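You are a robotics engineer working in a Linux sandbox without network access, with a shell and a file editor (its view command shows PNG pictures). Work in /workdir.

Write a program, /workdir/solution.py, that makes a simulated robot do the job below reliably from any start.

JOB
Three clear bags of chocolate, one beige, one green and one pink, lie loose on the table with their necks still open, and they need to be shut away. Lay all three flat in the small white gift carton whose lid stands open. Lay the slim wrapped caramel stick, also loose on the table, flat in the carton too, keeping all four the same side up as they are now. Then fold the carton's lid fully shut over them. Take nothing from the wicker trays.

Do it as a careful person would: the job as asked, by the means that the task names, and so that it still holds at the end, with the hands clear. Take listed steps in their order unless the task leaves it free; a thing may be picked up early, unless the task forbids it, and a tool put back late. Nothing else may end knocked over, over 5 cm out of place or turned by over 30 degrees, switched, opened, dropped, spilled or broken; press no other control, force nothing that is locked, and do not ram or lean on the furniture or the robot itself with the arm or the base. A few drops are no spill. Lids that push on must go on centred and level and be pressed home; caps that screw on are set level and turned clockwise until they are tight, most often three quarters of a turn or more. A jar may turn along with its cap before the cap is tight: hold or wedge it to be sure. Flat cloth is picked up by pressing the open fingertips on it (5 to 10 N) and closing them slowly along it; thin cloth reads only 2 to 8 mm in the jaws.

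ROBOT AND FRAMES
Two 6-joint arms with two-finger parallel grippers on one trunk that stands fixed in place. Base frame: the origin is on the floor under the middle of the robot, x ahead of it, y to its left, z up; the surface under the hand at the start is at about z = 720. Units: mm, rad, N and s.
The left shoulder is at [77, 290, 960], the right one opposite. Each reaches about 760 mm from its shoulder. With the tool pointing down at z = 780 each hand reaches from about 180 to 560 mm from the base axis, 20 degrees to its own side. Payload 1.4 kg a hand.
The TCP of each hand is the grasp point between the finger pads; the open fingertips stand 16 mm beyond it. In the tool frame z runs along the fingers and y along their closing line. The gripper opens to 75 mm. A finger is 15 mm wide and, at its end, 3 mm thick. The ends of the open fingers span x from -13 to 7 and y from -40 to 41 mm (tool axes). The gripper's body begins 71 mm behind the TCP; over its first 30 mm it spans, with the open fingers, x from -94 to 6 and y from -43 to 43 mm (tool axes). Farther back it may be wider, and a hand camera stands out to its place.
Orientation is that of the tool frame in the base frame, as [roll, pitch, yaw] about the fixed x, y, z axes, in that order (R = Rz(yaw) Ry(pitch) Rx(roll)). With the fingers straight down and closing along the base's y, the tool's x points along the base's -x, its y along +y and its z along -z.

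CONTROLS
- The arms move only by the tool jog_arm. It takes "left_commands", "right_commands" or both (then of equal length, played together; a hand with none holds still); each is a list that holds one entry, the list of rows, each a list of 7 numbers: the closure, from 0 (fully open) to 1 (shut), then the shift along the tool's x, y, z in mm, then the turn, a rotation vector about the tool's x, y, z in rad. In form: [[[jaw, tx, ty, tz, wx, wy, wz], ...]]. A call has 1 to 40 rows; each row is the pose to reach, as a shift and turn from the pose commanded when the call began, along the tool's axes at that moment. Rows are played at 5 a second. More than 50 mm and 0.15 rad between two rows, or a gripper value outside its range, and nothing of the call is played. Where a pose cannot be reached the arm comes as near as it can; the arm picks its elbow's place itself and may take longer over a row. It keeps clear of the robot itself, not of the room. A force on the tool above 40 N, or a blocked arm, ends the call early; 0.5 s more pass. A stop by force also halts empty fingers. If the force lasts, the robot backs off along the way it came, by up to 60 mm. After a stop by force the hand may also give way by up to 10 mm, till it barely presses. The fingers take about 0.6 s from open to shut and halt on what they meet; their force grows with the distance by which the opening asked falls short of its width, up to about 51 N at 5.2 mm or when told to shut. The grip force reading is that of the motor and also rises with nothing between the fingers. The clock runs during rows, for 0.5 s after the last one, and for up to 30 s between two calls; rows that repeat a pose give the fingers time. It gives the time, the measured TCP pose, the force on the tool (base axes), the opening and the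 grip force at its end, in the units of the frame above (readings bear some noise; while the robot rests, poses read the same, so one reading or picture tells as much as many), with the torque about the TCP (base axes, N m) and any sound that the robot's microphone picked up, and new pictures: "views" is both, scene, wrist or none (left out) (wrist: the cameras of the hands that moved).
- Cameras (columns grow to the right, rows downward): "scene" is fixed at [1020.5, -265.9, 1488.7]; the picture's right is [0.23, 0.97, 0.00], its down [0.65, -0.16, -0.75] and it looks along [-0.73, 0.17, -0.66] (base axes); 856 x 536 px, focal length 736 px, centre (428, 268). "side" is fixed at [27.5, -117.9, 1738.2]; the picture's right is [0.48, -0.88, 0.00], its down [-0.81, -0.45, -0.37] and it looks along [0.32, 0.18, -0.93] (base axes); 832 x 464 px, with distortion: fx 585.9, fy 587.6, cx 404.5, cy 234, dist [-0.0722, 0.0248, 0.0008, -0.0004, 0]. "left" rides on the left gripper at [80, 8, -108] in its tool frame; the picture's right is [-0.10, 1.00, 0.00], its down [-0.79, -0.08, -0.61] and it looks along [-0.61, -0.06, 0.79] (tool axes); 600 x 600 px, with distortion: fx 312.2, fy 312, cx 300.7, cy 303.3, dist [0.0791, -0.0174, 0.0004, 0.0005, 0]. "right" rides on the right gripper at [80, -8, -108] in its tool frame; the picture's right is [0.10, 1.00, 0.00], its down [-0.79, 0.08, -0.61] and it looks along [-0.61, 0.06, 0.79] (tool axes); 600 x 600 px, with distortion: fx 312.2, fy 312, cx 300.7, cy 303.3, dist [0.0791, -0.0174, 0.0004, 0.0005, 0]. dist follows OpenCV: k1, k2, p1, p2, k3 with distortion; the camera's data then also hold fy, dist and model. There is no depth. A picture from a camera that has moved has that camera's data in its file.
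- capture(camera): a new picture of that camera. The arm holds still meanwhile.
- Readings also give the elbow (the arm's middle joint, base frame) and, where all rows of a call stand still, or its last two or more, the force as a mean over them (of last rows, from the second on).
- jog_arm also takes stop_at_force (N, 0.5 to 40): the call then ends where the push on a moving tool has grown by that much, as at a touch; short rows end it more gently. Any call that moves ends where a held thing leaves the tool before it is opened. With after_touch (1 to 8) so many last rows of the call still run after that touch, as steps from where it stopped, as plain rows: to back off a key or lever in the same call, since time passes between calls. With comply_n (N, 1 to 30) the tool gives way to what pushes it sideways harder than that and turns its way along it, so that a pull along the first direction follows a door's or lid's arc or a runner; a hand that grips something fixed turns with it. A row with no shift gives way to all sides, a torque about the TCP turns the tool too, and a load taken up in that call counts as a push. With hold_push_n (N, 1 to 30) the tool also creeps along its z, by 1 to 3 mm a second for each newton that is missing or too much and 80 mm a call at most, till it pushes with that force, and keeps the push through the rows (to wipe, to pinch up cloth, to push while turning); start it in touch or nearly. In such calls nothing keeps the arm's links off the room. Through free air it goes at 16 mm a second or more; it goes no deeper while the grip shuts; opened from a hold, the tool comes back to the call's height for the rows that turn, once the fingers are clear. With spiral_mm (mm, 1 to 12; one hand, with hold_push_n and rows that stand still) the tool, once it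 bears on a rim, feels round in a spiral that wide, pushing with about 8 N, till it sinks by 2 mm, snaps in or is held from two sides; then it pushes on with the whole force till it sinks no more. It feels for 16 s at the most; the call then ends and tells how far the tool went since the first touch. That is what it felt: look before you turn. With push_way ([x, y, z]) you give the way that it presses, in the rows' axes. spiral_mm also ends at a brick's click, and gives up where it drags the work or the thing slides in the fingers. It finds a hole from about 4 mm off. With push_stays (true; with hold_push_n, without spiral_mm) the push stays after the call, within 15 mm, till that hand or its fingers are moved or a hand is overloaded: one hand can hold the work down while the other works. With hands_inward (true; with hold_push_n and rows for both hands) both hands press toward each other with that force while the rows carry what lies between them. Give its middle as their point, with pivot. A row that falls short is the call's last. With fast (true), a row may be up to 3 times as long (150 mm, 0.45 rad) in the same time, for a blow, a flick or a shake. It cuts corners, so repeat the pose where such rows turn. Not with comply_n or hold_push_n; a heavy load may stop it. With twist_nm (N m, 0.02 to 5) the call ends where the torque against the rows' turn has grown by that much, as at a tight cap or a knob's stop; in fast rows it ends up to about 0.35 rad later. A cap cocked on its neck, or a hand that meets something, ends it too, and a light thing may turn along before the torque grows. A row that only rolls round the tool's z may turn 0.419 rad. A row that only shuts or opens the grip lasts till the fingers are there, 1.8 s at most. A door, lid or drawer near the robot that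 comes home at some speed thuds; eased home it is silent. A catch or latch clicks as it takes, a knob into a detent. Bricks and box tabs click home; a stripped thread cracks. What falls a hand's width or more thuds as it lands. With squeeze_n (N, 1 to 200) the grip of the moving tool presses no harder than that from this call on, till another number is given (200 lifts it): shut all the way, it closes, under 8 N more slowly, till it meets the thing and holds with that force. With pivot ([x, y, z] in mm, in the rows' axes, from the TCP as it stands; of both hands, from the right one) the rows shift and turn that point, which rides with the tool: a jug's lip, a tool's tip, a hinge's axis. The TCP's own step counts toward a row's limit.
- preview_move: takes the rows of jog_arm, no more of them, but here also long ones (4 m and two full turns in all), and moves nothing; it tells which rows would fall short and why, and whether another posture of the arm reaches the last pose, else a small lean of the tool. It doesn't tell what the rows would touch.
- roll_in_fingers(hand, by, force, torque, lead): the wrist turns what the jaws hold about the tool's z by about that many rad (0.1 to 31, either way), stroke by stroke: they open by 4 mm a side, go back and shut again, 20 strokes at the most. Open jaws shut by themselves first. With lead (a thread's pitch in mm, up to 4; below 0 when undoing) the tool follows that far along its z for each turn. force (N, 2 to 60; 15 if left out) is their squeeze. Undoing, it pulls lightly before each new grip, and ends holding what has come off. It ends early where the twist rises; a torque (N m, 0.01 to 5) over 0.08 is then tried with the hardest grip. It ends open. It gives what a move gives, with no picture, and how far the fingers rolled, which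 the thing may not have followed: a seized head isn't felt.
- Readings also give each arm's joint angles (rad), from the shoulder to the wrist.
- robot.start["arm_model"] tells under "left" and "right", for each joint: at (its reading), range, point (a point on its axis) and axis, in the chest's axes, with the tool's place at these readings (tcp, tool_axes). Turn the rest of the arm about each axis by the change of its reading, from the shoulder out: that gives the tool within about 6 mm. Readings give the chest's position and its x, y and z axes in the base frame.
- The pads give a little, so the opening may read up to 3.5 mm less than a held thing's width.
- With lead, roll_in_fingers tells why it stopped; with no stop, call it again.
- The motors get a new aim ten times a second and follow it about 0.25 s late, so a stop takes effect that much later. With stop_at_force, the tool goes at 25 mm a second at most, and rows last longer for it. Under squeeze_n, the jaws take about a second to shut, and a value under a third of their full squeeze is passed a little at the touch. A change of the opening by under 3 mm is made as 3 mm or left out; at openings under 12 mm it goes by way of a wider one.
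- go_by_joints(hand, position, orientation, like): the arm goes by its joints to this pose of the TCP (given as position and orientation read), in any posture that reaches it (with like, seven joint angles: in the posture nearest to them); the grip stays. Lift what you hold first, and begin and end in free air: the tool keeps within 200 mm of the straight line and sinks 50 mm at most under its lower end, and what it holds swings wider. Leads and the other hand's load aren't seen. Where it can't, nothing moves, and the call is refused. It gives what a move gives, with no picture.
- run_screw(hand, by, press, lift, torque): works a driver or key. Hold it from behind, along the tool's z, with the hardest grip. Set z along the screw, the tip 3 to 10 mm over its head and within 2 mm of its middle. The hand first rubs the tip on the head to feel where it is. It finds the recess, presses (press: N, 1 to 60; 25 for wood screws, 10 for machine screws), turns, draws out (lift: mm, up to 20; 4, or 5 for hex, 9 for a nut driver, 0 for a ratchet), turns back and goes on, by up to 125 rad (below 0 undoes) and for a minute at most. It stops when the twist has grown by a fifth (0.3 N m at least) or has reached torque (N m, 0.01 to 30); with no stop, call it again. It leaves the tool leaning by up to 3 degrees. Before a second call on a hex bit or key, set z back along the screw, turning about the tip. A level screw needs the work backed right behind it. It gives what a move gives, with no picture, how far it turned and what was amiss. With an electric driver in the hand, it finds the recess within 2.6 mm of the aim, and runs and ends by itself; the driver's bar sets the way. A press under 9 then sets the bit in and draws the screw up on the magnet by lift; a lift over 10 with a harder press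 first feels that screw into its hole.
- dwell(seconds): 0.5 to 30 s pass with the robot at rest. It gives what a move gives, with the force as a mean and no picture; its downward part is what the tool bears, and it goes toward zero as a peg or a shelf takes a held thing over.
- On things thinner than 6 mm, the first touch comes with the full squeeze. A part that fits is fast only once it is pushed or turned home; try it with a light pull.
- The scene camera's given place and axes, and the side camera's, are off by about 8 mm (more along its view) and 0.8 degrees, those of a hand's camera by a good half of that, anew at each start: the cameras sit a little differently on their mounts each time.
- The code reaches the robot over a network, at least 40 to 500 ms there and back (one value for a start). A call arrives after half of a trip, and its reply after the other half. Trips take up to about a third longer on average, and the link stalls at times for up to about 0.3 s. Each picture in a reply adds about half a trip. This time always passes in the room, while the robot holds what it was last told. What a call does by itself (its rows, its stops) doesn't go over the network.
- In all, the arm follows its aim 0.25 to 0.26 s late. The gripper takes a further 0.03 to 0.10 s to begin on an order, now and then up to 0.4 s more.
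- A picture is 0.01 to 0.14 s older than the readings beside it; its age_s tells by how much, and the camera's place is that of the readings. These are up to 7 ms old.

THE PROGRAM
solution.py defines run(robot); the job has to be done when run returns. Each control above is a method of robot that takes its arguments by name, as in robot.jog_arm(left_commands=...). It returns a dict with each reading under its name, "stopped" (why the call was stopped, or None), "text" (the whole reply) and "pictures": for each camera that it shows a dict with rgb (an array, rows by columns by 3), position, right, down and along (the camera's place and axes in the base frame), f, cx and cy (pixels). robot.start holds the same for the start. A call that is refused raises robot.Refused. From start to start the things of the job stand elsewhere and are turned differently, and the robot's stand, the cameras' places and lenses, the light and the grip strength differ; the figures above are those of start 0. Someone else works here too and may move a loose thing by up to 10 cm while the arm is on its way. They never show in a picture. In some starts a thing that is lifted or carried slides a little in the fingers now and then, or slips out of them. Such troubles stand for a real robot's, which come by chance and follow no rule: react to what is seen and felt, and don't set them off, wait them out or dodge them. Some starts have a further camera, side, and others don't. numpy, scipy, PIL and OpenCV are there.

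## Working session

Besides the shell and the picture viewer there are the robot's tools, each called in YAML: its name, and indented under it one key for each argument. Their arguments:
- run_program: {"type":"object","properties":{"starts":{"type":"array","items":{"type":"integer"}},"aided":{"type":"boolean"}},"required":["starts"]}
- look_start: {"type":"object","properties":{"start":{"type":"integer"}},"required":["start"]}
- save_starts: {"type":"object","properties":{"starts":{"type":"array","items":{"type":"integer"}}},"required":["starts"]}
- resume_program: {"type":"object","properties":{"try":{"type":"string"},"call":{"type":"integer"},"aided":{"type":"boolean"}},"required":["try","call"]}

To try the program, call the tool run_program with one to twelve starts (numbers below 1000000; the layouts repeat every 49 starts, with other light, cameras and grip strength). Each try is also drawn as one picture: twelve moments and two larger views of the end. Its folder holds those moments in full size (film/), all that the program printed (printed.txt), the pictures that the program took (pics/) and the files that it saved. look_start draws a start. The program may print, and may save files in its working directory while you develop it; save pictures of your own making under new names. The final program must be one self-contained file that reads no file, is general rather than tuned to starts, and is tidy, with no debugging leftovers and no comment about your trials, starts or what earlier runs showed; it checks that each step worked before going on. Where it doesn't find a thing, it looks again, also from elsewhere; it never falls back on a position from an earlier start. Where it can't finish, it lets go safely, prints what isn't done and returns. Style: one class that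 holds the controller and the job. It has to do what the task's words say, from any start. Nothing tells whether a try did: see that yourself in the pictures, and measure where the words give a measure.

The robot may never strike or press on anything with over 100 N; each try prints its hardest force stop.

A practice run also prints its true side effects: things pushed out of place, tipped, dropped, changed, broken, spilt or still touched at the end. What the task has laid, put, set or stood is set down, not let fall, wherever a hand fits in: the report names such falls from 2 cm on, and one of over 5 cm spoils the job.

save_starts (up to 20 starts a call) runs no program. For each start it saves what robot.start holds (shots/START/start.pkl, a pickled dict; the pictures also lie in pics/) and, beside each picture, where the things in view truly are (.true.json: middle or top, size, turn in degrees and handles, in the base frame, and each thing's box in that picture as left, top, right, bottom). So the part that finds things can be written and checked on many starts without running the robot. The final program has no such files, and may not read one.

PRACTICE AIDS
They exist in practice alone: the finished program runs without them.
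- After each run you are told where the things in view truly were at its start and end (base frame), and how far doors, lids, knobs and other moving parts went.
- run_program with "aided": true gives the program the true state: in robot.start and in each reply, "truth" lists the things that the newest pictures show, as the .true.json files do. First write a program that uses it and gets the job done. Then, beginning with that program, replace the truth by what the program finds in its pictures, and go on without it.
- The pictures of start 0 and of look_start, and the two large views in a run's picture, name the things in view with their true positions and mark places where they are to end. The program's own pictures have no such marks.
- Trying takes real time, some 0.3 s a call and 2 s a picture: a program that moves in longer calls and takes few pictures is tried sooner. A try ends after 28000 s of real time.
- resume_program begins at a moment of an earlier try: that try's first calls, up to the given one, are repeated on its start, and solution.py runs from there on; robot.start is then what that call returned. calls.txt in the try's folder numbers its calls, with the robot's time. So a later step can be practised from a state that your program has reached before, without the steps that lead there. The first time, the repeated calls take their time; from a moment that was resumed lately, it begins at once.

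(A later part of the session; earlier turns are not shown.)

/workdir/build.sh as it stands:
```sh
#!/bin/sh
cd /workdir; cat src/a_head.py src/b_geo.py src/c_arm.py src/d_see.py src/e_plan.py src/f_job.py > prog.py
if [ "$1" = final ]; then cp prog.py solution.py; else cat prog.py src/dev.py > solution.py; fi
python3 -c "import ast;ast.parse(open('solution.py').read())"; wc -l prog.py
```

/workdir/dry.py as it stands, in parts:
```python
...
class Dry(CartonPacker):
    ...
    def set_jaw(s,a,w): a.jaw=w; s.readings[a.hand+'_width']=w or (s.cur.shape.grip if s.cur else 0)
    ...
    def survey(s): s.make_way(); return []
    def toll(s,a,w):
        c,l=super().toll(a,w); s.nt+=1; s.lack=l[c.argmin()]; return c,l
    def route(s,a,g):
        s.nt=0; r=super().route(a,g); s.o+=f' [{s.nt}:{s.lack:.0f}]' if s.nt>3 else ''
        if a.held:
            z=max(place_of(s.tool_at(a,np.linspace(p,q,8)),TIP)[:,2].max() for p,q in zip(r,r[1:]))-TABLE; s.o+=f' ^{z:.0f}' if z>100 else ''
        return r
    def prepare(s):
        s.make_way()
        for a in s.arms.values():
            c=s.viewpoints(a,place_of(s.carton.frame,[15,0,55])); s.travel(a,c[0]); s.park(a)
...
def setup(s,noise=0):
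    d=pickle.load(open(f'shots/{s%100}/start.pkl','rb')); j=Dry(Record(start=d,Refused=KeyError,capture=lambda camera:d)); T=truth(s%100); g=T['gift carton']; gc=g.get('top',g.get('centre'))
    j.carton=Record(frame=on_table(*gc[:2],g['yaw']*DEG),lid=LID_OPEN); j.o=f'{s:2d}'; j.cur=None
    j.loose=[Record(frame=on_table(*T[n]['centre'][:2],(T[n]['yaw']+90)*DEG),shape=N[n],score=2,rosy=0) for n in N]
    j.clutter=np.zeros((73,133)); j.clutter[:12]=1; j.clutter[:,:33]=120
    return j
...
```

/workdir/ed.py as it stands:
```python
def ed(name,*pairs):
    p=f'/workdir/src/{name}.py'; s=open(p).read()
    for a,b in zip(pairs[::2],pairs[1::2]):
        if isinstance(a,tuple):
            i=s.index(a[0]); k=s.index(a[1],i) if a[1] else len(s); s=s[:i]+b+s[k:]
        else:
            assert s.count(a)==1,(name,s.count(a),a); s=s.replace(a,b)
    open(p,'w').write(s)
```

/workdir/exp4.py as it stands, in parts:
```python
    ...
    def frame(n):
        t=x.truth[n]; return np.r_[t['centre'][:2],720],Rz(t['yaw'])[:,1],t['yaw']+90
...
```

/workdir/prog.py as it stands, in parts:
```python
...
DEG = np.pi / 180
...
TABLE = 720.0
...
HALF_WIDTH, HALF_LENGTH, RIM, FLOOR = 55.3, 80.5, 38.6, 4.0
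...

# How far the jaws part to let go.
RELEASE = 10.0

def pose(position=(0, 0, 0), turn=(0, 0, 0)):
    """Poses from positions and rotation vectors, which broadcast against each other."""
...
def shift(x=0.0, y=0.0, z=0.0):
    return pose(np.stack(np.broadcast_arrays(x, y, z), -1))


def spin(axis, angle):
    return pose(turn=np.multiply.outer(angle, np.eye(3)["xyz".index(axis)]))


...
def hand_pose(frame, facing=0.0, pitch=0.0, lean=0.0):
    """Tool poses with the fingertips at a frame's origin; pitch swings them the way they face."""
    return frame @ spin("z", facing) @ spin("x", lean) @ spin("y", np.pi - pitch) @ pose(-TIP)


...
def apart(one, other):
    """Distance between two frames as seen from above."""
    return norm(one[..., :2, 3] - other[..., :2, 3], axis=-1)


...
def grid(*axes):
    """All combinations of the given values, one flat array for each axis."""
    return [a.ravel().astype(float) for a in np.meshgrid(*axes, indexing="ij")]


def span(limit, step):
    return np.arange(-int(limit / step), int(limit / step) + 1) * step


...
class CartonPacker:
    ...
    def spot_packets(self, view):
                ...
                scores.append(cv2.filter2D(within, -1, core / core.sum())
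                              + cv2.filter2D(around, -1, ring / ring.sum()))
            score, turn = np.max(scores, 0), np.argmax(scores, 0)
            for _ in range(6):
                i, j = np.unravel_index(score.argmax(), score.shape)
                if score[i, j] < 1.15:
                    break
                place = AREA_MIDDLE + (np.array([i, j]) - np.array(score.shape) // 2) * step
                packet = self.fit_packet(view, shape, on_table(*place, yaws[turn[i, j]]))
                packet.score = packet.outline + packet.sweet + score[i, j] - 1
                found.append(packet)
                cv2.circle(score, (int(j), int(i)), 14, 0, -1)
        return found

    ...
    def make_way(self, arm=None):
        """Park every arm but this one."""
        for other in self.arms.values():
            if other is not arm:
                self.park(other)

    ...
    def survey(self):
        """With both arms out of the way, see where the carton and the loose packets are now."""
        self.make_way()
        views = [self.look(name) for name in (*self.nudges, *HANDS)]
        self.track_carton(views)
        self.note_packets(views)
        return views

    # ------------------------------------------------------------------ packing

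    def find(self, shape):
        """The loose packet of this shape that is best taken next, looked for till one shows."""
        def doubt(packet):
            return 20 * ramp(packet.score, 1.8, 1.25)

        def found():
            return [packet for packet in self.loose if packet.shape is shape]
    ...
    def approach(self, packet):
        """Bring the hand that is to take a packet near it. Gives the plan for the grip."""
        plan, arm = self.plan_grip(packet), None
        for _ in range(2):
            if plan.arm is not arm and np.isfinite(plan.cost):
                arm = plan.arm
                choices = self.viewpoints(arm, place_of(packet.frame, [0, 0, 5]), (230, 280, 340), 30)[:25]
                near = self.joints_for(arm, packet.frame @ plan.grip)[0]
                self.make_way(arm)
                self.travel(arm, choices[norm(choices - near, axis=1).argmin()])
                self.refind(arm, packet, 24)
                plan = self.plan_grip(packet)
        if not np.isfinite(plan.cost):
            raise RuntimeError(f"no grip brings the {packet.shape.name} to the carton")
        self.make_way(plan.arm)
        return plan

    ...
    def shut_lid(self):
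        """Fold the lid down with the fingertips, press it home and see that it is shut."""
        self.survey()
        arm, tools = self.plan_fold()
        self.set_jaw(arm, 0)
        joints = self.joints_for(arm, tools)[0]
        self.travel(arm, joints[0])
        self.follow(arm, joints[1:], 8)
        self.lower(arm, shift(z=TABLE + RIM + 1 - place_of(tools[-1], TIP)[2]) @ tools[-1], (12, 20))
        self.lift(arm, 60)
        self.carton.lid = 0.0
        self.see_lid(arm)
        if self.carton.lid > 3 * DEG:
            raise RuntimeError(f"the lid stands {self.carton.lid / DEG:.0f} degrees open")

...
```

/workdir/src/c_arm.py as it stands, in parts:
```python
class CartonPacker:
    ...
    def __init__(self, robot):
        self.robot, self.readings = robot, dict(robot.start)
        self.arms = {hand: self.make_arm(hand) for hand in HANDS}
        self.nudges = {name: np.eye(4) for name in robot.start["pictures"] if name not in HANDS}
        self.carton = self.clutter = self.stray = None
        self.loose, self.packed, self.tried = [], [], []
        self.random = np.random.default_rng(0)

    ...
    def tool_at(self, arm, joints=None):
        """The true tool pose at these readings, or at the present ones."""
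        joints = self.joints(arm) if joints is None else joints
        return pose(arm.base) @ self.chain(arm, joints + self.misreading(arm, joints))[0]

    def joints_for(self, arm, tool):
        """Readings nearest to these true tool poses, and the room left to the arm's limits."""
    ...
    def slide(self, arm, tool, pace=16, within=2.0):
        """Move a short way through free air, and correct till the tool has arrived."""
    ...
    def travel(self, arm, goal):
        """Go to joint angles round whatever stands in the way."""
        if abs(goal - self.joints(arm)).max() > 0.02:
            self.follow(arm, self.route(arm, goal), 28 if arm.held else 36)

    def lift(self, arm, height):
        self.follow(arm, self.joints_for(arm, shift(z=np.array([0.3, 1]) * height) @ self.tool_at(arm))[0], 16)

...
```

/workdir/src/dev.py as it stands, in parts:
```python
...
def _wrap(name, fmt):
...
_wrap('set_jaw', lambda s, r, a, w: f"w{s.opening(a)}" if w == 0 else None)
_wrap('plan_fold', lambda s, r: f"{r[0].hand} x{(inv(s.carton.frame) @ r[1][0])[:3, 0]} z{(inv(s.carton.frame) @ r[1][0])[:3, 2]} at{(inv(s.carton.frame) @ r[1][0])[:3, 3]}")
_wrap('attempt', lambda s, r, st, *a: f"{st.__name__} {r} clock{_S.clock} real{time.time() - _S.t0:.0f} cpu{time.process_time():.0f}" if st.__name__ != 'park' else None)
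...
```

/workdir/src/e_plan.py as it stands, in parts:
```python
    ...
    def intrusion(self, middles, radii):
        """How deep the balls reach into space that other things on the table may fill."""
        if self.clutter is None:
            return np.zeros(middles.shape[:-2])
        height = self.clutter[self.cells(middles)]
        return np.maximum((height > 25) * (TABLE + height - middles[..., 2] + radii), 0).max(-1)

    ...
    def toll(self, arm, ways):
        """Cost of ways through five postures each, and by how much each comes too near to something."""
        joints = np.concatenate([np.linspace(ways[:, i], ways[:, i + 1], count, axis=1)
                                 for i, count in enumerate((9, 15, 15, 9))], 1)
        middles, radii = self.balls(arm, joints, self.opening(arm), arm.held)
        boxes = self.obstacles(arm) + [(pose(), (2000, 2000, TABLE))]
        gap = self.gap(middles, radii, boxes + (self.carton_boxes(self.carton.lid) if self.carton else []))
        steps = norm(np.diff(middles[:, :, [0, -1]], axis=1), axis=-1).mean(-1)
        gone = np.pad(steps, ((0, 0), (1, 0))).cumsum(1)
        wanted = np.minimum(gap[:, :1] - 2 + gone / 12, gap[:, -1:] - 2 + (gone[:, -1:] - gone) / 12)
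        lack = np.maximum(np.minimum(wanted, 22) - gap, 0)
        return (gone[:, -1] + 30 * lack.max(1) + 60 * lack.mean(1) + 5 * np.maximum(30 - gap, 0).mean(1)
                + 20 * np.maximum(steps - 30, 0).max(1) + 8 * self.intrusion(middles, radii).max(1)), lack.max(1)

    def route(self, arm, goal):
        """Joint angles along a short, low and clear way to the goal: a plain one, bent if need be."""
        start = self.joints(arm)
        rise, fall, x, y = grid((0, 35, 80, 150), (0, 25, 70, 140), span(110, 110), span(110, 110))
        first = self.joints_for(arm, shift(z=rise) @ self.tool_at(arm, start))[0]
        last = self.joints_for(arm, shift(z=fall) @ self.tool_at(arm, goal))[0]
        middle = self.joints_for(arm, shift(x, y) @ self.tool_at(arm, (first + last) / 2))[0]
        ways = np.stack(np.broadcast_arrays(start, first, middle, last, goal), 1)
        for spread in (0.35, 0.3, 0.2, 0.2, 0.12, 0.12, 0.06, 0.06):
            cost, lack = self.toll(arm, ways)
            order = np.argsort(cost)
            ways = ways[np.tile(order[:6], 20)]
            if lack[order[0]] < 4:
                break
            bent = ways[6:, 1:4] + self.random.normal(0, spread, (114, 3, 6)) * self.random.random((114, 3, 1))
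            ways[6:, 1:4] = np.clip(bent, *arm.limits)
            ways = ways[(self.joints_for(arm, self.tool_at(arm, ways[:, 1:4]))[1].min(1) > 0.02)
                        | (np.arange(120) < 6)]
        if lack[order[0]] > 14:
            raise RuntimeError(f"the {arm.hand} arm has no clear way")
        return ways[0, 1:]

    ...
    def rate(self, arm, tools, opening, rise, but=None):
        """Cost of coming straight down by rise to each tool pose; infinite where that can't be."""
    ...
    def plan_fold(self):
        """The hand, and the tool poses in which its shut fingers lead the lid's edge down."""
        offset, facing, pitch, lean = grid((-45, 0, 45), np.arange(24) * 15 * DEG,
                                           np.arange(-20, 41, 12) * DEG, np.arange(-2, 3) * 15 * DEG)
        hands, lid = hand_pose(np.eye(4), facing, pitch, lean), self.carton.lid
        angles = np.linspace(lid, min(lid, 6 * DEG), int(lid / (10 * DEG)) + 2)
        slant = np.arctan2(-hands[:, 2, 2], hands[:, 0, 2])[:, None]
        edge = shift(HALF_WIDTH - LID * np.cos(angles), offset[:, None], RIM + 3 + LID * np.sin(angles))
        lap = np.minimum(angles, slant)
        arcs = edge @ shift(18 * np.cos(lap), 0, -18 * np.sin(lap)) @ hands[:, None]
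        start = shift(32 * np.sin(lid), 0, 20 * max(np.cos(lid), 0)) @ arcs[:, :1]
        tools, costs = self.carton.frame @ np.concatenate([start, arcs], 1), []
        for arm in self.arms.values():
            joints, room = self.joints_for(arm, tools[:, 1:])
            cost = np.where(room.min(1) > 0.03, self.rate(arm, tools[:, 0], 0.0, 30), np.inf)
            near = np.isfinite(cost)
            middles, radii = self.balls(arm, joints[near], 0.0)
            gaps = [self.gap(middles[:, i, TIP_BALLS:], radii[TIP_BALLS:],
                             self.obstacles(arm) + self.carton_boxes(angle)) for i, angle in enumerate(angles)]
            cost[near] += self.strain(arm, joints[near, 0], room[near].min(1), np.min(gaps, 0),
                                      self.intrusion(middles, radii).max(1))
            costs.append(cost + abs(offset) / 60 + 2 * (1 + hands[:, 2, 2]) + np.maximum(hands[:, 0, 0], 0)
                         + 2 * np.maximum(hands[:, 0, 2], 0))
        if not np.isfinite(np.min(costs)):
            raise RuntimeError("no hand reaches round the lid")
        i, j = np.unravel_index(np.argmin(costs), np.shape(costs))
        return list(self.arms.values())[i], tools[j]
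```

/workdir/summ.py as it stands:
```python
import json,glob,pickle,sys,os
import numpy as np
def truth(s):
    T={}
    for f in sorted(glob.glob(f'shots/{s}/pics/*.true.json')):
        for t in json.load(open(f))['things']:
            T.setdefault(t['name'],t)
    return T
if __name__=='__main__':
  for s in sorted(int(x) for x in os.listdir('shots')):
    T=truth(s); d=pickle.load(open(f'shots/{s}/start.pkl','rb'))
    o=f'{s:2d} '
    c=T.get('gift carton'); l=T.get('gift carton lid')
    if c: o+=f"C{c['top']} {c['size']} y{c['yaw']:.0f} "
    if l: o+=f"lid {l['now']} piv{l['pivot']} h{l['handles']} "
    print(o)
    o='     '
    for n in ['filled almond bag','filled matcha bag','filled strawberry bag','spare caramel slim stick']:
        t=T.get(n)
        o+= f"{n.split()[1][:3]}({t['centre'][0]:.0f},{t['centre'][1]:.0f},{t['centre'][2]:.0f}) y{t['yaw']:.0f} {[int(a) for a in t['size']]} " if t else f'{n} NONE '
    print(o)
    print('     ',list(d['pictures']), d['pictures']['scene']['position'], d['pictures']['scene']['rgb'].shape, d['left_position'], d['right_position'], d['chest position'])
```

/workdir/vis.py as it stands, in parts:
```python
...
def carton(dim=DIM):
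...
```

View /workdir/v/a.png

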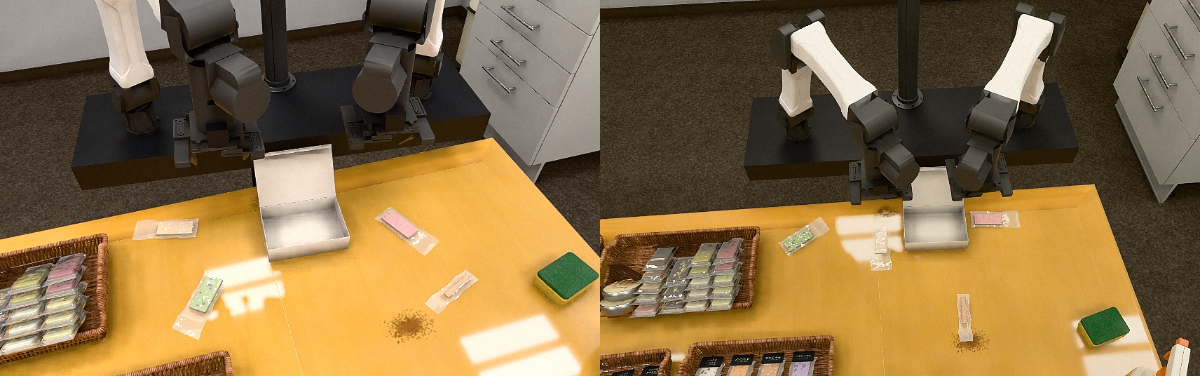

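```bash
cd /workdir && python3 - <<'E'
from ed import ed
ed('e_plan',('        if not np.isfinite(np.min(costs)):\n            raise RuntimeError("no hand reaches round',None),'''        return self.cheapest(costs, tools)

    def plan_shove(self, away):
        """The hand, and the tool poses in which its shut fingers draw the carton along by a wall."""
        way = np.round(np.arctan2(*(away @ self.carton.frame[:2, :2])[::-1]) / (np.pi / 2)) * np.pi / 2
        wall = abs(np.cos(way)) * HALF_WIDTH + abs(np.sin(way)) * HALF_LENGTH
        facing, pitch, lean = (a[:, None] for a in grid(np.arange(12) * 30 * DEG, np.arange(-30, 46, 15) * DEG,
                                                        np.arange(-1, 2) * 12 * DEG))
        places = shift(wall + np.array([-17, SHOVE - 8]), 0, RIM - 14)
        tools = hand_pose(self.carton.frame @ spin("z", way) @ places, facing, pitch, lean)
        return self.cheapest([np.where(self.joints_for(arm, tools[:, 1])[1] > 0.03,
                                       self.rate(arm, tools[:, 0], 0.0, 45), np.inf)
                              + (abs(np.cos(facing)) + abs(pitch) + abs(lean))[:, 0]
                              for arm in self.arms.values()], tools)

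    def cheapest(self, costs, tools):
        i, j = np.unravel_index(np.argmin(costs), np.shape(costs))
        return Record(cost=np.min(costs), arm=list(self.arms.values())[i], tools=tools[j])
''',
("        return (gone[:, -1] + 30 * lack","    def route"),'''        cost = gone[:, -1] + 30 * lack.max(1) + 60 * lack.mean(1) + 5 * np.maximum(30 - gap, 0).mean(1)
        cost += 20 * np.maximum(steps - 30, 0).max(1) + 8 * self.intrusion(middles, radii).max(1)
        if arm.held:
            cost += (steps * np.maximum(middles[:, 1:, 0, 2] - TABLE - 75, 0)).sum(1) / 20
        return cost, lack.max(1)

''',
"span(110, 110), span(110, 110))","*[span(200, 100 if arm.held else 130)] * 2)")
ed('a_head',"# How far the jaws part to let go.\nRELEASE = 10.0","# How far the jaws part to let go, and how far the carton is slid to make room for a hand.\nRELEASE, SHOVE = 10.0, 35.0\n")
ed('f_job',
"        arm, tools = self.plan_fold()\n","""        plan = self.plan_fold()
        if plan.cost > 4 and not self.shoved:
            self.shove_carton(np.array([1.0, 0]))
            self.survey()
            plan = self.plan_fold()
        if not np.isfinite(plan.cost):
            self.shoved = False
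            raise RuntimeError("no hand reaches round the lid")
        arm, tools = plan.arm, plan.tools
""",
'''        if not np.isfinite(plan.cost):
            raise RuntimeError(f"no grip brings the {packet.shape.name} to the carton")''','''        if not np.isfinite(plan.cost):
            if apart(self.carton.frame, packet.frame) < 200:
                self.shove_carton((self.carton.frame - packet.frame)[:2, 3])
            raise RuntimeError(f"no grip brings the {packet.shape.name} to the carton")''',
"    # ------------------------------------------------------------------ packing",'''    def shove_carton(self, away):
        """Slide the carton a little, about this way, to make room for a hand."""
        plan, self.shoved = self.plan_shove(away), True
        if not np.isfinite(plan.cost):
            raise RuntimeError("no hand reaches into the carton to slide it")
        self.make_way(plan.arm)
        self.set_jaw(plan.arm, 0)
        self.travel(plan.arm, self.joints_for(plan.arm, shift(z=40) @ plan.tools[0])[0])
        for tool in (shift(z=26) @ plan.tools[0], *plan.tools):
            self.slide(plan.arm, tool, 6, 4)
        self.lift(plan.arm, 45)

    # ------------------------------------------------------------------ packing''')
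ed('c_arm','self.random = np.random.default_rng(0)','self.random, self.shoved = np.random.default_rng(0), False')
ed('dev','''f"{r[0].hand} x{(inv(s.carton.frame) @ r[1][0])[:3, 0]} z{(inv(s.carton.frame) @ r[1][0])[:3, 2]} at{(inv(s.carton.frame) @ r[1][0])[:3, 3]}")''',
'''f"{r.cost:.1f} {r.arm.hand} x{(inv(s.carton.frame) @ r.tools[0])[:3, 0]} z{(inv(s.carton.frame) @ r.tools[0])[:3, 2]}")
_wrap('plan_shove', lambda s, r, a: f"{r.cost:.1f} {r.arm.hand}")''')
E
./build.sh; python3 - <<'E'
s=open('/workdir/dry.py').read()
s=s.replace("    def prepare(s):","""    def plan_fold(s): r=super().plan_fold(); s.o+=f' F{r.cost:.1f}'; return r
    def shove_carton(s,w):
        p=s.plan_shove(w); s.o+=f' SHOVE{p.cost:.1f}'; super().shove_carton(w); d=(p.tools[1]-p.tools[0])[:3,3]; s.carton.frame=pose(d/norm(d)*SHOVE)@s.carton.frame
    def prepare(s):""").replace("j.clutter[:,:33]=120","j.clutter[:,:26]=120")
open('/workdir/dry.py','w').write(s)
E
export OMP_NUM_THREADS=1 OPENBLAS_NUM_THREADS=1; timeout 575 python3 dry.py | sed 's/|[0-9.]*[lr]//g; s/  */ /g'
```

```text
1268 prog.py
 0 Setback: the right arm has no clear way. Setback: the right arm has no clear way. Setback: the right arm has no clear way. Setback: the right arm has no clear way. [8:13] F0.0 ok 57s
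 1 p45 s45 F0.5 ok 22s
 2 [6:0] Setback: the right arm has no clear way. [4:0] ^120 p45 s-30 F0.1 ok 22s
 3 F0.4 ok 29s
 4 Finf SHOVE0.7 F0.0 ok 25s
 5 Setback: the right arm has no clear way. Setback: the right arm has no clear way. Setback: the right arm has no clear way. Setback: the right arm has no clear way. Setback: the right arm has no clear way. Not done: laying the second bag in, laying the third bag in, laying the caramel stick 47s
 6 F0.0 ok 25s
 7 p7 s0 RELAY p7 s0 RELAY F0.1 ok 28s
 8 Setback: the right arm has no clear way. Setback: the right arm has no clear way. Setback: the right arm has no clear way. [8:6] ^195 F0.1 ok 31s
 9 F0.0 ok 22s
10 ^114 F0.0 ok 26s
11 [5:0] F0.0 ok 25s
12 F0.0 ok 29s
13 F0.0 ok 33s
14 Finf SHOVE0.7 F0.0 ok 25s
15 F0.8 ok 24s
16 [8:9] p7 s-20 [5:1] ^106 F0.0 ok 25s
17 F0.0 ok 28s
18 p0 s30 p-38 s-30 RELAY F0.0 ok 40s
19 F0.0 ok 28s
20 Setback: the right arm has no clear way. Setback: the right arm has no clear way. Setback: the right arm has no clear way. Setback: the right arm has no clear way. [8:0] ^115 p7 s-30 Setback: the right arm has no clear way. Setback: the right arm has no clear way. Setback: 61s
21 F0.0 ok 27s
22 F0.0 ok 23s
23 [7:4] p7 s0 [4:1] F0.1 ok 18s
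24 Setback: the right arm has no clear way. ^132 F0.0 ok 36s
25 Setback: the left arm has no clear way. [4:1] Setback: the left arm has no clear way. Setback: the left arm has no clear way. [5:2] Setback: the left arm has no clear way. [4:3] p-7 s0 [6:1] ^118 F0.2 ok 30s
26 [8:3] Setback: the right arm has no clear way. Setback: the right arm has no clear way. Setback: the right arm has no clear way. p45 s45 F0.3 ok 24s
27 p38 s-20 F0.0 ok 25s
28 [6:4] Setback: the left arm has no clear way. [8:12] p-7 s30 p-15 s-30 ^108 F0.0 ok 34s
29 ^125 p7 s0 RELAY [6:0] ^158 F0.0 ok 22s
```

```bash
cd /workdir && python3 - <<'E'
from ed import ed
ed('e_plan','five postures','six postures','enumerate((9, 15, 15, 9))','enumerate((8, 11, 16, 11, 8))',
'30 * lack.max(1) + 60','15 * lack.max(1) ** 2 + 60',
('        rise, fall, x, y = grid((0, 35','        if lack[order[0]] > 14'),'''        rise, fall, x, y = grid((0, 35, 80, 150), (0, 35, 130), *[span(170, 85 if arm.held else 120)] * 2)
        first = self.joints_for(arm, shift(z=rise) @ self.tool_at(arm, start))[0]
        last = self.joints_for(arm, shift(z=fall) @ self.tool_at(arm, goal))[0]
        middles = [self.joints_for(arm, shift(x, y) @ self.tool_at(arm, first + part * (last - first)))[0]
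                   for part in (0.2, 0.8)]
        ways = np.stack(np.broadcast_arrays(start, first, *middles, last, goal), 1)
        for spread in (0.35, 0.3, 0.2, 0.2, 0.12, 0.12, 0.06, 0.06):
            cost, lack = self.toll(arm, ways)
            order = np.argsort(cost)
            ways = ways[np.tile(order[:6], 20)]
            if lack[order[0]] < 5:
                break
            bent = ways[6:, 1:5] + self.random.normal(0, spread, (114, 4, 6)) * self.random.random((114, 4, 1)) ** 2
            ways[6:, 1:5] = self.joints_for(arm, self.tool_at(arm, np.clip(bent, *arm.limits)))[0]
''')
E
./build.sh; export OMP_NUM_THREADS=1 OPENBLAS_NUM_THREADS=1; timeout 575 python3 dry.py 0 1 2 5 8 16 18 20 23 24 25 26 28 29 | sed 's/|[0-9.]*[lr]//g; s/  */ /g'
```

```text
1267 prog.py
 0 ^193 F0.0 ok 30s
 1 p45 s45 F0.5 ok 24s
 2 ^192 ^185 p45 s-30 F0.1 ok 18s
 5 [4:2] ^184 ^185 F0.0 ok 29s
 8 ^186 ^188 F0.1 ok 15s
16 p7 s-20 ^184 F0.0 ok 24s
18 p0 s30 p-38 s-30 RELAY F0.0 ok 39s
20 ^193 p7 s-30 ^189 F0.0 ok 21s
23 ^136 p7 s0 F0.1 ok 15s
24 ^193 F0.0 ok 27s
25 [5:4] p-7 s0 ^192 F0.2 ok 11s
26 ^135 p45 s45 F0.3 ok 14s
28 [4:4] ^174 p-7 s30 p-15 s-30 ^198 F0.0 ok 24s
29 ^116 p7 s0 RELAY ^115 F0.0 ok 22s
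```

run_program:
  starts: [1,4,7,18,20,28]
  aided: true

```text
start 1: the program ran to its end; ended at 489 s after 195 calls; force stops 0; side effects: spray was pushed out of place; picture: runs/010_start1/film.png
truly, at the start (base frame, mm): filled almond bag middle [432.0, -157.0, 724.0], turned 106.0 degrees; gift carton top [420.0, 78.0, 722.0], turned -3.0 degrees; filled matcha bag middle [331.0, -273.0, 724.0], turned -121.0 degrees; filled strawberry bag middle [425.0, 255.0, 724.0], turned 31.0 degrees; spare caramel slim stick middle [630.0, 189.0, 723.0], turned 159.0 degrees; gift carton lid middle [503.0, 73.0, 810.0], turned to 120.1 degrees (shut 0.0, open 150.0); lemon cake middle [302.0, -498.0, 762.0], turned -97.0 degrees; berry cake middle [266.0, -497.0, 759.0], turned -97.0 degrees; berry cake middle [236.0, -494.0, 760.0], turned -97.0 degrees; lemon cake middle [331.0, -500.0, 762.0], turned -97.0 degrees; lemon cake middle [361.0, -503.0, 764.0], turned -97.0 degrees; white cake middle [298.0, -552.0, 762.0], turned -97.0 degrees; pistachio cake middle [266.0, -554.0, 761.0], turned -97.0 degrees; pistachio cake middle [236.0, -550.0, 761.0], turned -97.0 degrees; white cake middle [330.0, -554.0, 764.0], turned -97.0 degrees; gift carton middle [420.0, 78.0, 739.0], turned -3.0 degrees
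truly, at the end (base frame, mm): filled almond bag middle [417.0, 71.0, 745.0], turned 176.0 degrees; gift carton top [417.0, 78.0, 722.0], turned -3.0 degrees; filled matcha bag middle [419.0, 84.0, 737.0], turned -4.0 degrees; filled strawberry bag middle [423.0, 77.0, 728.0], turned -3.0 degrees; spare caramel slim stick middle [641.0, 184.0, 723.0], turned 164.0 degrees; gift carton lid middle [501.0, 73.0, 810.0], turned to 120.5 degrees (shut 0.0, open 150.0); lemon cake middle [331.0, -500.0, 762.0], turned -97.0 degrees; lemon cake middle [361.0, -503.0, 764.0], turned -97.0 degrees; blueberry name card middle [525.0, -339.0, 734.0], turned -99.0 degrees; caramel name card middle [515.0, -407.0, 734.0], turned -99.0 degrees; white cake middle [361.0, -557.0, 768.0], turned -97.0 degrees; blueberry chocolate bar middle [574.0, -349.0, 755.0], turned -103.0 degrees; caramel chocolate bar middle [564.0, -417.0, 755.0], turned -103.0 degrees; cake menu card middle [197.0, -534.0, 757.0], turned -97.0 degrees; gift carton middle [417.0, 78.0, 739.0], turned -3.0 degrees; orange name card middle [505.0, -474.0, 734.0], turned -99.0 degrees
truly, parts that move: gift carton lid turns from 0 (shut) to 150 (open) degrees: 120.1 at the start, 120.1 to 120.5 on the way, 120.5 at the end; spray bottle trigger turns from 0 (shut) to 20 (open) degrees: -0 at the start, -0 to -0 on the way, -0 at the end
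Setback: a finger has come down on something beside the caramel stick.
Setback: a finger has come down on something beside the caramel stick.
Setback: a finger has come down on something beside the caramel stick.
Setback: a finger has come down on something beside the caramel stick.
Setback: a finger has come down on something beside the caramel stick.
Not done: laying the caramel stick in, shutting the lid.

start 4: the program ran to its end; ended at 554 s after 217 calls; force stops 0; side effects: none; picture: runs/010_start4/film.png
truly, at the start (base frame, mm): filled almond bag middle [236.0, -280.0, 724.0], turned 172.0 degrees; gift carton top [300.0, -4.0, 722.0], turned -179.0 degrees; filled matcha bag middle [422.0, -215.0, 724.0], turned -120.0 degrees; filled strawberry bag middle [333.0, 204.0, 724.0], turned -59.0 degrees; spare caramel slim stick middle [484.0, 237.0, 723.0], turned -152.0 degrees; gift carton lid middle [216.0, -5.0, 810.0], turned to 120.1 degrees (shut 0.0, open 150.0); gift carton middle [300.0, -4.0, 739.0], turned -179.0 degrees; berry cake middle [327.0, -451.0, 760.0], turned -84.0 degrees; lemon cake middle [393.0, -441.0, 762.0], turned -85.0 degrees; berry cake middle [357.0, -448.0, 759.0], turned -85.0 degrees; blueberry name card middle [577.0, -239.0, 734.0], turned -87.0 degrees; lemon cake middle [422.0, -436.0, 762.0], turned -85.0 degrees; lemon cake middle [451.0, -433.0, 764.0], turned -85.0 degrees; caramel name card middle [582.0, -307.0, 734.0], turned -87.0 degrees; blueberry chocolate bar middle [628.0, -238.0, 755.0], turned -91.0 degrees; cake menu card middle [298.0, -498.0, 757.0], turned -85.0 degrees
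truly, at the end (base frame, mm): filled almond bag middle [325.0, -5.0, 737.0], turned -178.0 degrees; gift carton top [329.0, -4.0, 722.0], turned -178.0 degrees; filled matcha bag middle [326.0, -3.0, 745.0], turned 1.0 degrees; filled strawberry bag middle [327.0, -8.0, 728.0], turned -179.0 degrees; spare caramel slim stick middle [327.0, -13.0, 753.0], turned -177.0 degrees; gift carton lid middle [332.0, -4.0, 759.0], turned to -0.0 degrees (shut 0.0, open 150.0); berry cake middle [327.0, -451.0, 760.0], turned -84.0 degrees; lemon cake middle [393.0, -441.0, 762.0], turned -85.0 degrees; berry cake middle [357.0, -448.0, 759.0], turned -85.0 degrees; lemon cake middle [422.0, -436.0, 762.0], turned -85.0 degrees; lemon cake middle [451.0, -433.0, 764.0], turned -85.0 degrees; cake menu card middle [298.0, -498.0, 757.0], turned -85.0 degrees; white cake middle [400.0, -495.0, 762.0], turned -85.0 degrees; pistachio cake middle [339.0, -506.0, 761.0], turned -85.0 degrees; pistachio cake middle [369.0, -503.0, 761.0], turned -85.0 degrees; white cake middle [431.0, -490.0, 764.0], turned -85.0 degrees
truly, parts that move: gift carton lid turns from 0 (shut) to 150 (open) degrees: 120.1 at the start, -0 to 120.6 on the way, -0 at the end; spray bottle trigger turns from 0 (shut) to 20 (open) degrees: -0 at the start, -0 to -0 on the way, -0 at the end
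Setback: the right hand has missed the bag.
Setback: the bag is not where it was seen.
The job is done.

start 7: the program ran to its end; ended at 510 s after 217 calls; force stops 0; side effects: none; picture: runs/010_start7/film.png
truly, at the start (base frame, mm): filled almond bag middle [451.0, -163.0, 724.0], turned 51.0 degrees; gift carton top [567.0, -43.0, 722.0], turned 152.0 degrees; filled matcha bag middle [639.0, -184.0, 724.0], turned 128.0 degrees; filled strawberry bag middle [356.0, 193.0, 724.0], turned 74.0 degrees; spare caramel slim stick middle [507.0, 262.0, 723.0], turned -156.0 degrees; gift carton lid middle [493.0, -4.0, 810.0], turned to 120.1 degrees (shut 0.0, open 150.0); gift carton middle [567.0, -43.0, 739.0], turned 152.0 degrees
truly, at the end (base frame, mm): filled almond bag middle [574.0, -51.0, 728.0], turned 152.0 degrees; gift carton top [575.0, -38.0, 722.0], turned 152.0 degrees; filled matcha bag middle [584.0, -34.0, 737.0], turned 152.0 degrees; filled strawberry bag middle [583.0, -28.0, 745.0], turned -28.0 degrees; spare caramel slim stick middle [578.0, -37.0, 753.0], turned -24.0 degrees; gift carton lid middle [578.0, -39.0, 759.0], turned to -0.0 degrees (shut 0.0, open 150.0); spray bottle trigger middle [431.0, 585.0, 945.0], turned to -0.0 degrees (shut 0.0, open 20.0); sponge middle [345.0, 488.0, 736.0]; spray bottle middle [467.0, 591.0, 855.0], turned 10.0 degrees
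truly, parts that move: gift carton lid turns from 0 (shut) to 150 (open) degrees: 120.1 at the start, -0 to 120.6 on the way, -0 at the end; spray bottle trigger turns from 0 (shut) to 20 (open) degrees: -0 at the start, -0 to -0 on the way, -0 at the end
The job is done.

start 18: the program ran to its end; ended at 761 s after 286 calls; force stops 0; side effects: spare caramel slim stick was let fall 5 cm into its place; picture: runs/010_start18/film.png
truly, at the start (base frame, mm): filled almond bag middle [241.0, -142.0, 724.0], turned 88.0 degrees; gift carton top [322.0, -20.0, 722.0], turned -109.0 degrees; filled matcha bag middle [218.0, -238.0, 724.0], turned -66.0 degrees; filled strawberry bag middle [267.0, 191.0, 724.0], turned -42.0 degrees; spare caramel slim stick middle [422.0, 85.0, 723.0], turned -90.0 degrees; gift carton lid middle [295.0, -100.0, 810.0], turned to 120.1 degrees (shut 0.0, open 150.0); gift carton middle [322.0, -20.0, 739.0], turned -109.0 degrees; blueberry name card middle [557.0, -332.0, 734.0], turned -96.0 degrees; lemon cake middle [343.0, -501.0, 762.0], turned -94.0 degrees; lemon cake middle [372.0, -502.0, 762.0], turned -94.0 degrees; berry cake middle [306.0, -502.0, 759.0], turned -94.0 degrees; berry cake middle [277.0, -500.0, 760.0], turned -94.0 degrees; lemon cake middle [402.0, -504.0, 764.0], turned -94.0 degrees; caramel name card middle [551.0, -400.0, 734.0], turned -96.0 degrees; blueberry chocolate bar middle [607.0, -340.0, 755.0], turned -100.0 degrees; paper cup middle [599.0, -77.0, 759.0], turned -94.0 degrees
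truly, at the end (base frame, mm): filled almond bag middle [335.0, 7.0, 745.0], turned -109.0 degrees; gift carton top [331.0, 5.0, 722.0], turned -110.0 degrees; filled matcha bag middle [335.0, 4.0, 737.0], turned -110.0 degrees; filled strawberry bag middle [332.0, 5.0, 728.0], turned -111.0 degrees; spare caramel slim stick middle [434.0, 81.0, 723.0], turned -65.0 degrees; gift carton lid middle [302.0, -74.0, 809.0], turned to 120.5 degrees (shut 0.0, open 150.0); lemon cake middle [343.0, -501.0, 762.0], turned -94.0 degrees; berry cake middle [306.0, -502.0, 759.0], turned -94.0 degrees; berry cake middle [277.0, -500.0, 760.0], turned -94.0 degrees; blueberry name card middle [557.0, -332.0, 734.0], turned -96.0 degrees; cake menu card middle [240.0, -543.0, 757.0], turned -94.0 degrees; caramel name card middle [551.0, -400.0, 734.0], turned -96.0 degrees; blueberry chocolate bar middle [607.0, -340.0, 755.0], turned -100.0 degrees; caramel chocolate bar middle [600.0, -407.0, 755.0], turned -100.0 degrees; orange name card middle [544.0, -468.0, 734.0], turned -96.0 degrees; sponge middle [598.0, 354.0, 736.0]
truly, parts that move: gift carton lid turns from 0 (shut) to 150 (open) degrees: 120.1 at the start, 120.1 to 120.5 on the way, 120.5 at the end; spray bottle trigger turns from 0 (shut) to 20 (open) degrees: -0 at the start, -0 to -0 on the way, -0 at the end
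Setback: the left hand stays 44 mm from its aim.
Setback: the left hand has missed the bag.
Setback: no grip brings the bag to the carton.
Setback: the left arm was stopped: stopped in row 5 (left hand): the held thing left the tool; the commanded pose is now the measured one.
Setback: the left hand has missed the caramel stick.
Setback: the left hand has missed the caramel stick.
Setback: the left hand has missed the caramel stick.
Setback: the left hand has missed the caramel stick.
Not done: laying the caramel stick in, shutting the lid.

start 20: the program ran to its end; ended at 615 s after 241 calls; force stops 1, the hardest at 55 N; side effects: none; picture: runs/010_start20/film.png
truly, at the start (base frame, mm): filled almond bag middle [200.0, -231.0, 724.0], turned 52.0 degrees; gift carton top [389.0, 30.0, 722.0], turned -81.0 degrees; filled matcha bag middle [394.0, -252.0, 724.0], turned -118.0 degrees; filled strawberry bag middle [259.0, 206.0, 724.0], turned -121.0 degrees; spare caramel slim stick middle [574.0, 305.0, 723.0], turned -177.0 degrees; gift carton lid middle [402.0, -53.0, 810.0], turned to 120.1 degrees (shut 0.0, open 150.0); gift carton middle [389.0, 30.0, 739.0], turned -81.0 degrees; blueberry name card middle [543.0, -216.0, 734.0], turned -89.0 degrees; lemon cake middle [352.0, -411.0, 762.0], turned -87.0 degrees; lemon cake middle [381.0, -408.0, 762.0], turned -87.0 degrees; berry cake middle [316.0, -417.0, 759.0], turned -87.0 degrees; lemon cake middle [411.0, -406.0, 764.0], turned -87.0 degrees; berry cake middle [287.0, -419.0, 760.0], turned -86.0 degrees; blueberry chocolate bar middle [594.0, -217.0, 755.0], turned -93.0 degrees; caramel name card middle [545.0, -284.0, 734.0], turned -89.0 degrees; blueberry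 chocolate bar middle [615.0, -221.0, 756.0], turned -93.0 degrees
truly, at the end (base frame, mm): filled almond bag middle [391.0, 39.0, 745.0], turned -78.0 degrees; gift carton top [389.0, 34.0, 722.0], turned -81.0 degrees; filled matcha bag middle [394.0, 39.0, 737.0], turned -80.0 degrees; filled strawberry bag middle [392.0, 29.0, 728.0], turned -82.0 degrees; spare caramel slim stick middle [395.0, 36.0, 753.0], turned -80.0 degrees; gift carton lid middle [388.0, 37.0, 759.0], turned to -0.0 degrees (shut 0.0, open 150.0); lemon cake middle [352.0, -413.0, 762.0], turned -87.0 degrees; lemon cake middle [381.0, -410.0, 762.0], turned -87.0 degrees; berry cake middle [316.0, -419.0, 759.0], turned -87.0 degrees; lemon cake middle [411.0, -408.0, 763.0], turned -87.0 degrees; berry cake middle [286.0, -421.0, 760.0], turned -87.0 degrees; white cake middle [357.0, -467.0, 762.0], turned -87.0 degrees; white cake middle [389.0, -463.0, 764.0], turned -87.0 degrees; pistachio cake middle [326.0, -475.0, 761.0], turned -87.0 degrees; white cake middle [418.0, -462.0, 766.0], turned -85.0 degrees; pistachio cake middle [296.0, -477.0, 761.0], turned -87.0 degrees
truly, parts that move: gift carton lid turns from 0 (shut) to 150 (open) degrees: 120.1 at the start, -0 to 120.7 on the way, -0 at the end; spray bottle trigger turns from 0 (shut) to 20 (open) degrees: -0 at the start, -0 to -0 on the way, -0 at the end
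Setback: the bag is not where it was seen.
Setback: the right hand has missed the bag.
Setback: the right arm was stopped: stopped in row 7 (right hand): the force on the tool passed its limit at 55 N (the readings are from after the stop); the commanded pose is now the measured one.
The job is done.

start 28: the program ran to its end; ended at 444 s after 175 calls; force stops 0; side effects: none; picture: runs/010_start28/film.png
truly, at the start (base frame, mm): filled almond bag middle [250.0, 8.0, 724.0], turned 78.0 degrees; gift carton top [322.0, 154.0, 722.0], turned -90.0 degrees; filled matcha bag middle [245.0, -166.0, 724.0], turned -6.0 degrees; filled strawberry bag middle [221.0, 333.0, 724.0], turned -70.0 degrees; spare caramel slim stick middle [558.0, 359.0, 723.0], turned 82.0 degrees; gift carton lid middle [323.0, 70.0, 810.0], turned to 120.1 degrees (shut 0.0, open 150.0); gift carton middle [322.0, 154.0, 739.0], turned -90.0 degrees; sponge middle [524.0, 470.0, 736.0]; spray bottle trigger middle [649.0, 502.0, 945.0], turned to -0.0 degrees (shut 0.0, open 20.0)
truly, at the end (base frame, mm): filled almond bag middle [325.0, 152.0, 737.0], turned 90.0 degrees; gift carton top [323.0, 153.0, 722.0], turned -90.0 degrees; filled matcha bag middle [320.0, 153.0, 728.0], turned 90.0 degrees; filled strawberry bag middle [329.0, 152.0, 745.0], turned -90.0 degrees; spare caramel slim stick middle [321.0, 151.0, 753.0], turned 90.0 degrees; gift carton lid middle [323.0, 157.0, 759.0], turned to -0.0 degrees (shut 0.0, open 150.0); berry cake middle [361.0, -429.0, 760.0], turned -83.0 degrees; berry cake middle [390.0, -425.0, 759.0], turned -84.0 degrees; lemon cake middle [426.0, -418.0, 762.0], turned -84.0 degrees; lemon cake middle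 [455.0, -413.0, 762.0], turned -84.0 degrees; cake menu card middle [332.0, -477.0, 757.0], turned -84.0 degrees; gift carton middle [323.0, 153.0, 739.0], turned -90.0 degrees; lemon cake middle [484.0, -409.0, 764.0], turned -84.0 degrees; white cake middle [434.0, -472.0, 762.0], turned -84.0 degrees; white cake middle [465.0, -466.0, 764.0], turned -84.0 degrees; white cake middle [496.0, -462.0, 768.0], turned -84.0 degrees
truly, parts that move: gift carton lid turns from 0 (shut) to 150 (open) degrees: 120.1 at the start, -0 to 120.5 on the way, -0 at the end; spray bottle trigger turns from 0 (shut) to 20 (open) degrees: -0 at the start, -0 to -0 on the way, -0 at the end
Setback: the bag is not where it was seen.
The job is done.
```

```bash
cd /workdir && rm -rf runs/*/pics
f(){ sed 's/fit_packet //; s/ tilt0//; s/ sz[78]//; s/  */ /g' | cut -c1-150; }; head -9 runs/010_start1/out.txt | f; grep -B9 -m1 "has come down" runs/010_start1/out.txt | f; echo; grep -B9 -A22 "left the tool; the commanded pose is now the measured one \[" runs/010_start18/out.txt | f
```

```text
[4] search_carton [425.4 78.9 719.1]/-2.9 met153 share0.97 ERR [ 5.4 1.1 -0.9]/0.1
[6] fit_carton p2 left met67 share0.55 lid121.0 ERR [ -2.2 29.3 -15.1]/-179.8
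[11] fit_carton p4 left met112 share0.77 lid121.0 ERR [-0.1 -8.2 4.6]/-1.7
[32] calibrate n10 miss[1.3 2.3 1.5 1.1 0.4 1.6 0.9 0.5 2.8 1.6] ERR [ 1.2 -1.3 0. ]/-0.0
 off[-0.8 -0.2 0.4 -5.9 -1.8 -1. ] sag[0.5 0.4 1.4 5.6] m[ 1.5 -2.5 -6.5]
 off[-0.1 -0.1 -0.1 2.7 2.4 3.1] sag[0.5 0.4 3.7 5.7] m[-1.3 -5.6 -3.5]
[33] fit_carton p14 scene met153 share0.97 lid121.0 ERR [ 5.5 1.1 -0.9]/0.1
[34] fit_carton p15 side met135 share0.98 lid121.0 ERR [-2.5 -6.9 -2.3]/-0.4
[34] note_packets p15 bag 2.16 [ 331. -275.] | bag 2.14 [ 432. -159.] | bag 2.13 [428. 253.] | car 2.00 [633. 187.]
[123] count_in True [-1.2 -2. 21. ]/-90.4 carton ERR [ 4. -2.9 0. ]/-0.0
[123] attempt pack True clock311.6 real483 cpu67
[128] track_carton [420.9 76.8 720. ]/-3.3 lid121.0 ERR [ 4. -1. 0.]/-0.3
[128] note_packets p46 car 2.00 [633. 187.] | car 1.26 [778. 341.] | car 1.25 [653. 342.]
[128] plan_grip 5.8 left p38 s45 l4 a20 w75 
[131] p47 refind o0.52 s0.53 r0.08 c0.00 t1.01 moved[ 3.9 -2.1 0. ]/-1.5 ERR caramel [4.7 1.8 1. ]/-1.5
[131] plan_grip 5.7 left p38 s45 l4 a20 w75 
[133] p48 refind o0.48 s0.52 r0.06 c0.00 t0.96 moved[3.9 4.1 0. ]/1.5 ERR caramel [8.7 5.8 1. ]/0.0
[135] lower h13.8 d[ 2.3 -0.9] rot[-0. -1. -0.3] F[-0.8, 2.4, 8.1]
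[135] PRINT Setback: a finger has come down on something beside the caramel stick.

[196] track_carton [329. 12.1 720. ]/-109.0 lid121.0 ERR [-1.9 -3.8 0. ]/-0.0
[196] note_packets p68 car 1.98 [420. 86.] | car 1.29 [769. 356.]
[196] plan_grip 0.8 left p0 s15 l0 a5 w61 
[198] p69 refind o0.80 s0.70 r0.12 c0.00 t1.41 moved[0. 0. 0.]/1.5 ERR caramel [-2. 1.2 1. ]/-0.0
[198] plan_grip 0.8 left p0 s15 l0 a5 w61 
[201] p70 refind o0.74 s0.82 r0.12 c0.00 t1.41 moved[-1. 1. 0.]/0.0 ERR caramel [-3. 2.2 1. ]/-0.0
[203] lower h-0.2 d[-0.4 -0.6] rot[0.3 0.2 0.1] F[-3.7, 0.4, 5.8]
[204] set_jaw w28.6
[207] p71 pick o0.35 s0.78 r0.12 c0.98 t1.64 moved[0. 0. 0.]/-1.5 ERR caramel [-1.4 1.2 1.3]/-1.9
[208] TEXT stopped in row 5 (left hand): the held thing left the tool; the commanded pose is now the measured one ['stopped in row 5 (left hand): the 
[208] PRINT Setback: the left arm was stopped: stopped in row 5 (left hand): the held thing left the tool; the commanded pose is now the measured one.
[214] track_carton [332.3 10.1 720. ]/-108.9 lid121.0 ERR [-1.1 -0.1 0. ]/0.1
[214] note_packets p75 car 1.83 [426. 91.] | car 1.27 [771. 356.]
[216] find_stray p76 s0.62 c0.99 [-100. 56.7 11.4]/131.5 nod-12 ERR caramel [-6.3 -0.2 12.4]/-1.5
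[216] plan_grip 0.5 left p0 s0 l0 a5 w54 
[216] count_in False [-100. 56.7 11.4]/131.5 carton ERR [-1.1 -0.1 0. ]/0.1
[216] plan_grip 0.5 left p0 s0 l0 a5 w54 
[218] p77 refind o0.65 s0.68 r0.12 c0.97 t1.38 moved[2.8 4.2 0. ]/3.0 ERR caramel [-3.4 3.9 13. ]/1.6
[218] plan_grip 0.3 left p0 s15 l0 a-12 w61 
[221] p78 refind o0.42 s0.59 r0.12 c0.87 t1.15 moved[ 1.8 -3.1 0. ]/-3.0 ERR caramel [-1.6 0.8 13.4]/-1.5
[223] lower h-6.0 d[-1.2 -2.6] rot[0. 0.3 0.1] F[2.9, 0.3, 0.3]
[224] set_jaw w23.6
[225] PRINT Setback: the left hand has missed the caramel stick.
[233] track_carton [331.8 7.1 720. ]/-109.7 lid121.0 ERR [-0.4 0.7 0. ]/-0.7
[233] note_packets p82 car 1.88 [431. 85.]
[235] find_stray p83 s0.69 c1.00 [-104.5 63.3 16. ]/130.8 nod-12 ERR caramel [-1.8 1.9 17. ]/0.0
[235] plan_grip 0.4 left p7 s0 l0 a5 w54 
[235] count_in False [-104.5 63.3 16. ]/130.8 carton ERR [-0.4 0.7 0. ]/-0.7
[235] plan_grip 0.4 left p7 s0 l0 a5 w54 
[237] p84 refind o0.47 s0.65 r0.12 c0.97 t1.31 moved[-12.6 7. 0. ]/4.5 ERR caramel [-14.1 8.9 14.4]/4.6
[237] plan_grip 0.5 left p0 s0 l0 a5 w54 
[240] p85 refind o0.42 s0.72 r0.12 c0.95 t1.32 moved[-1.4 -4.9 -0. ]/-4.5 ERR caramel [-15.1 3.9 14.2]/0.0
```

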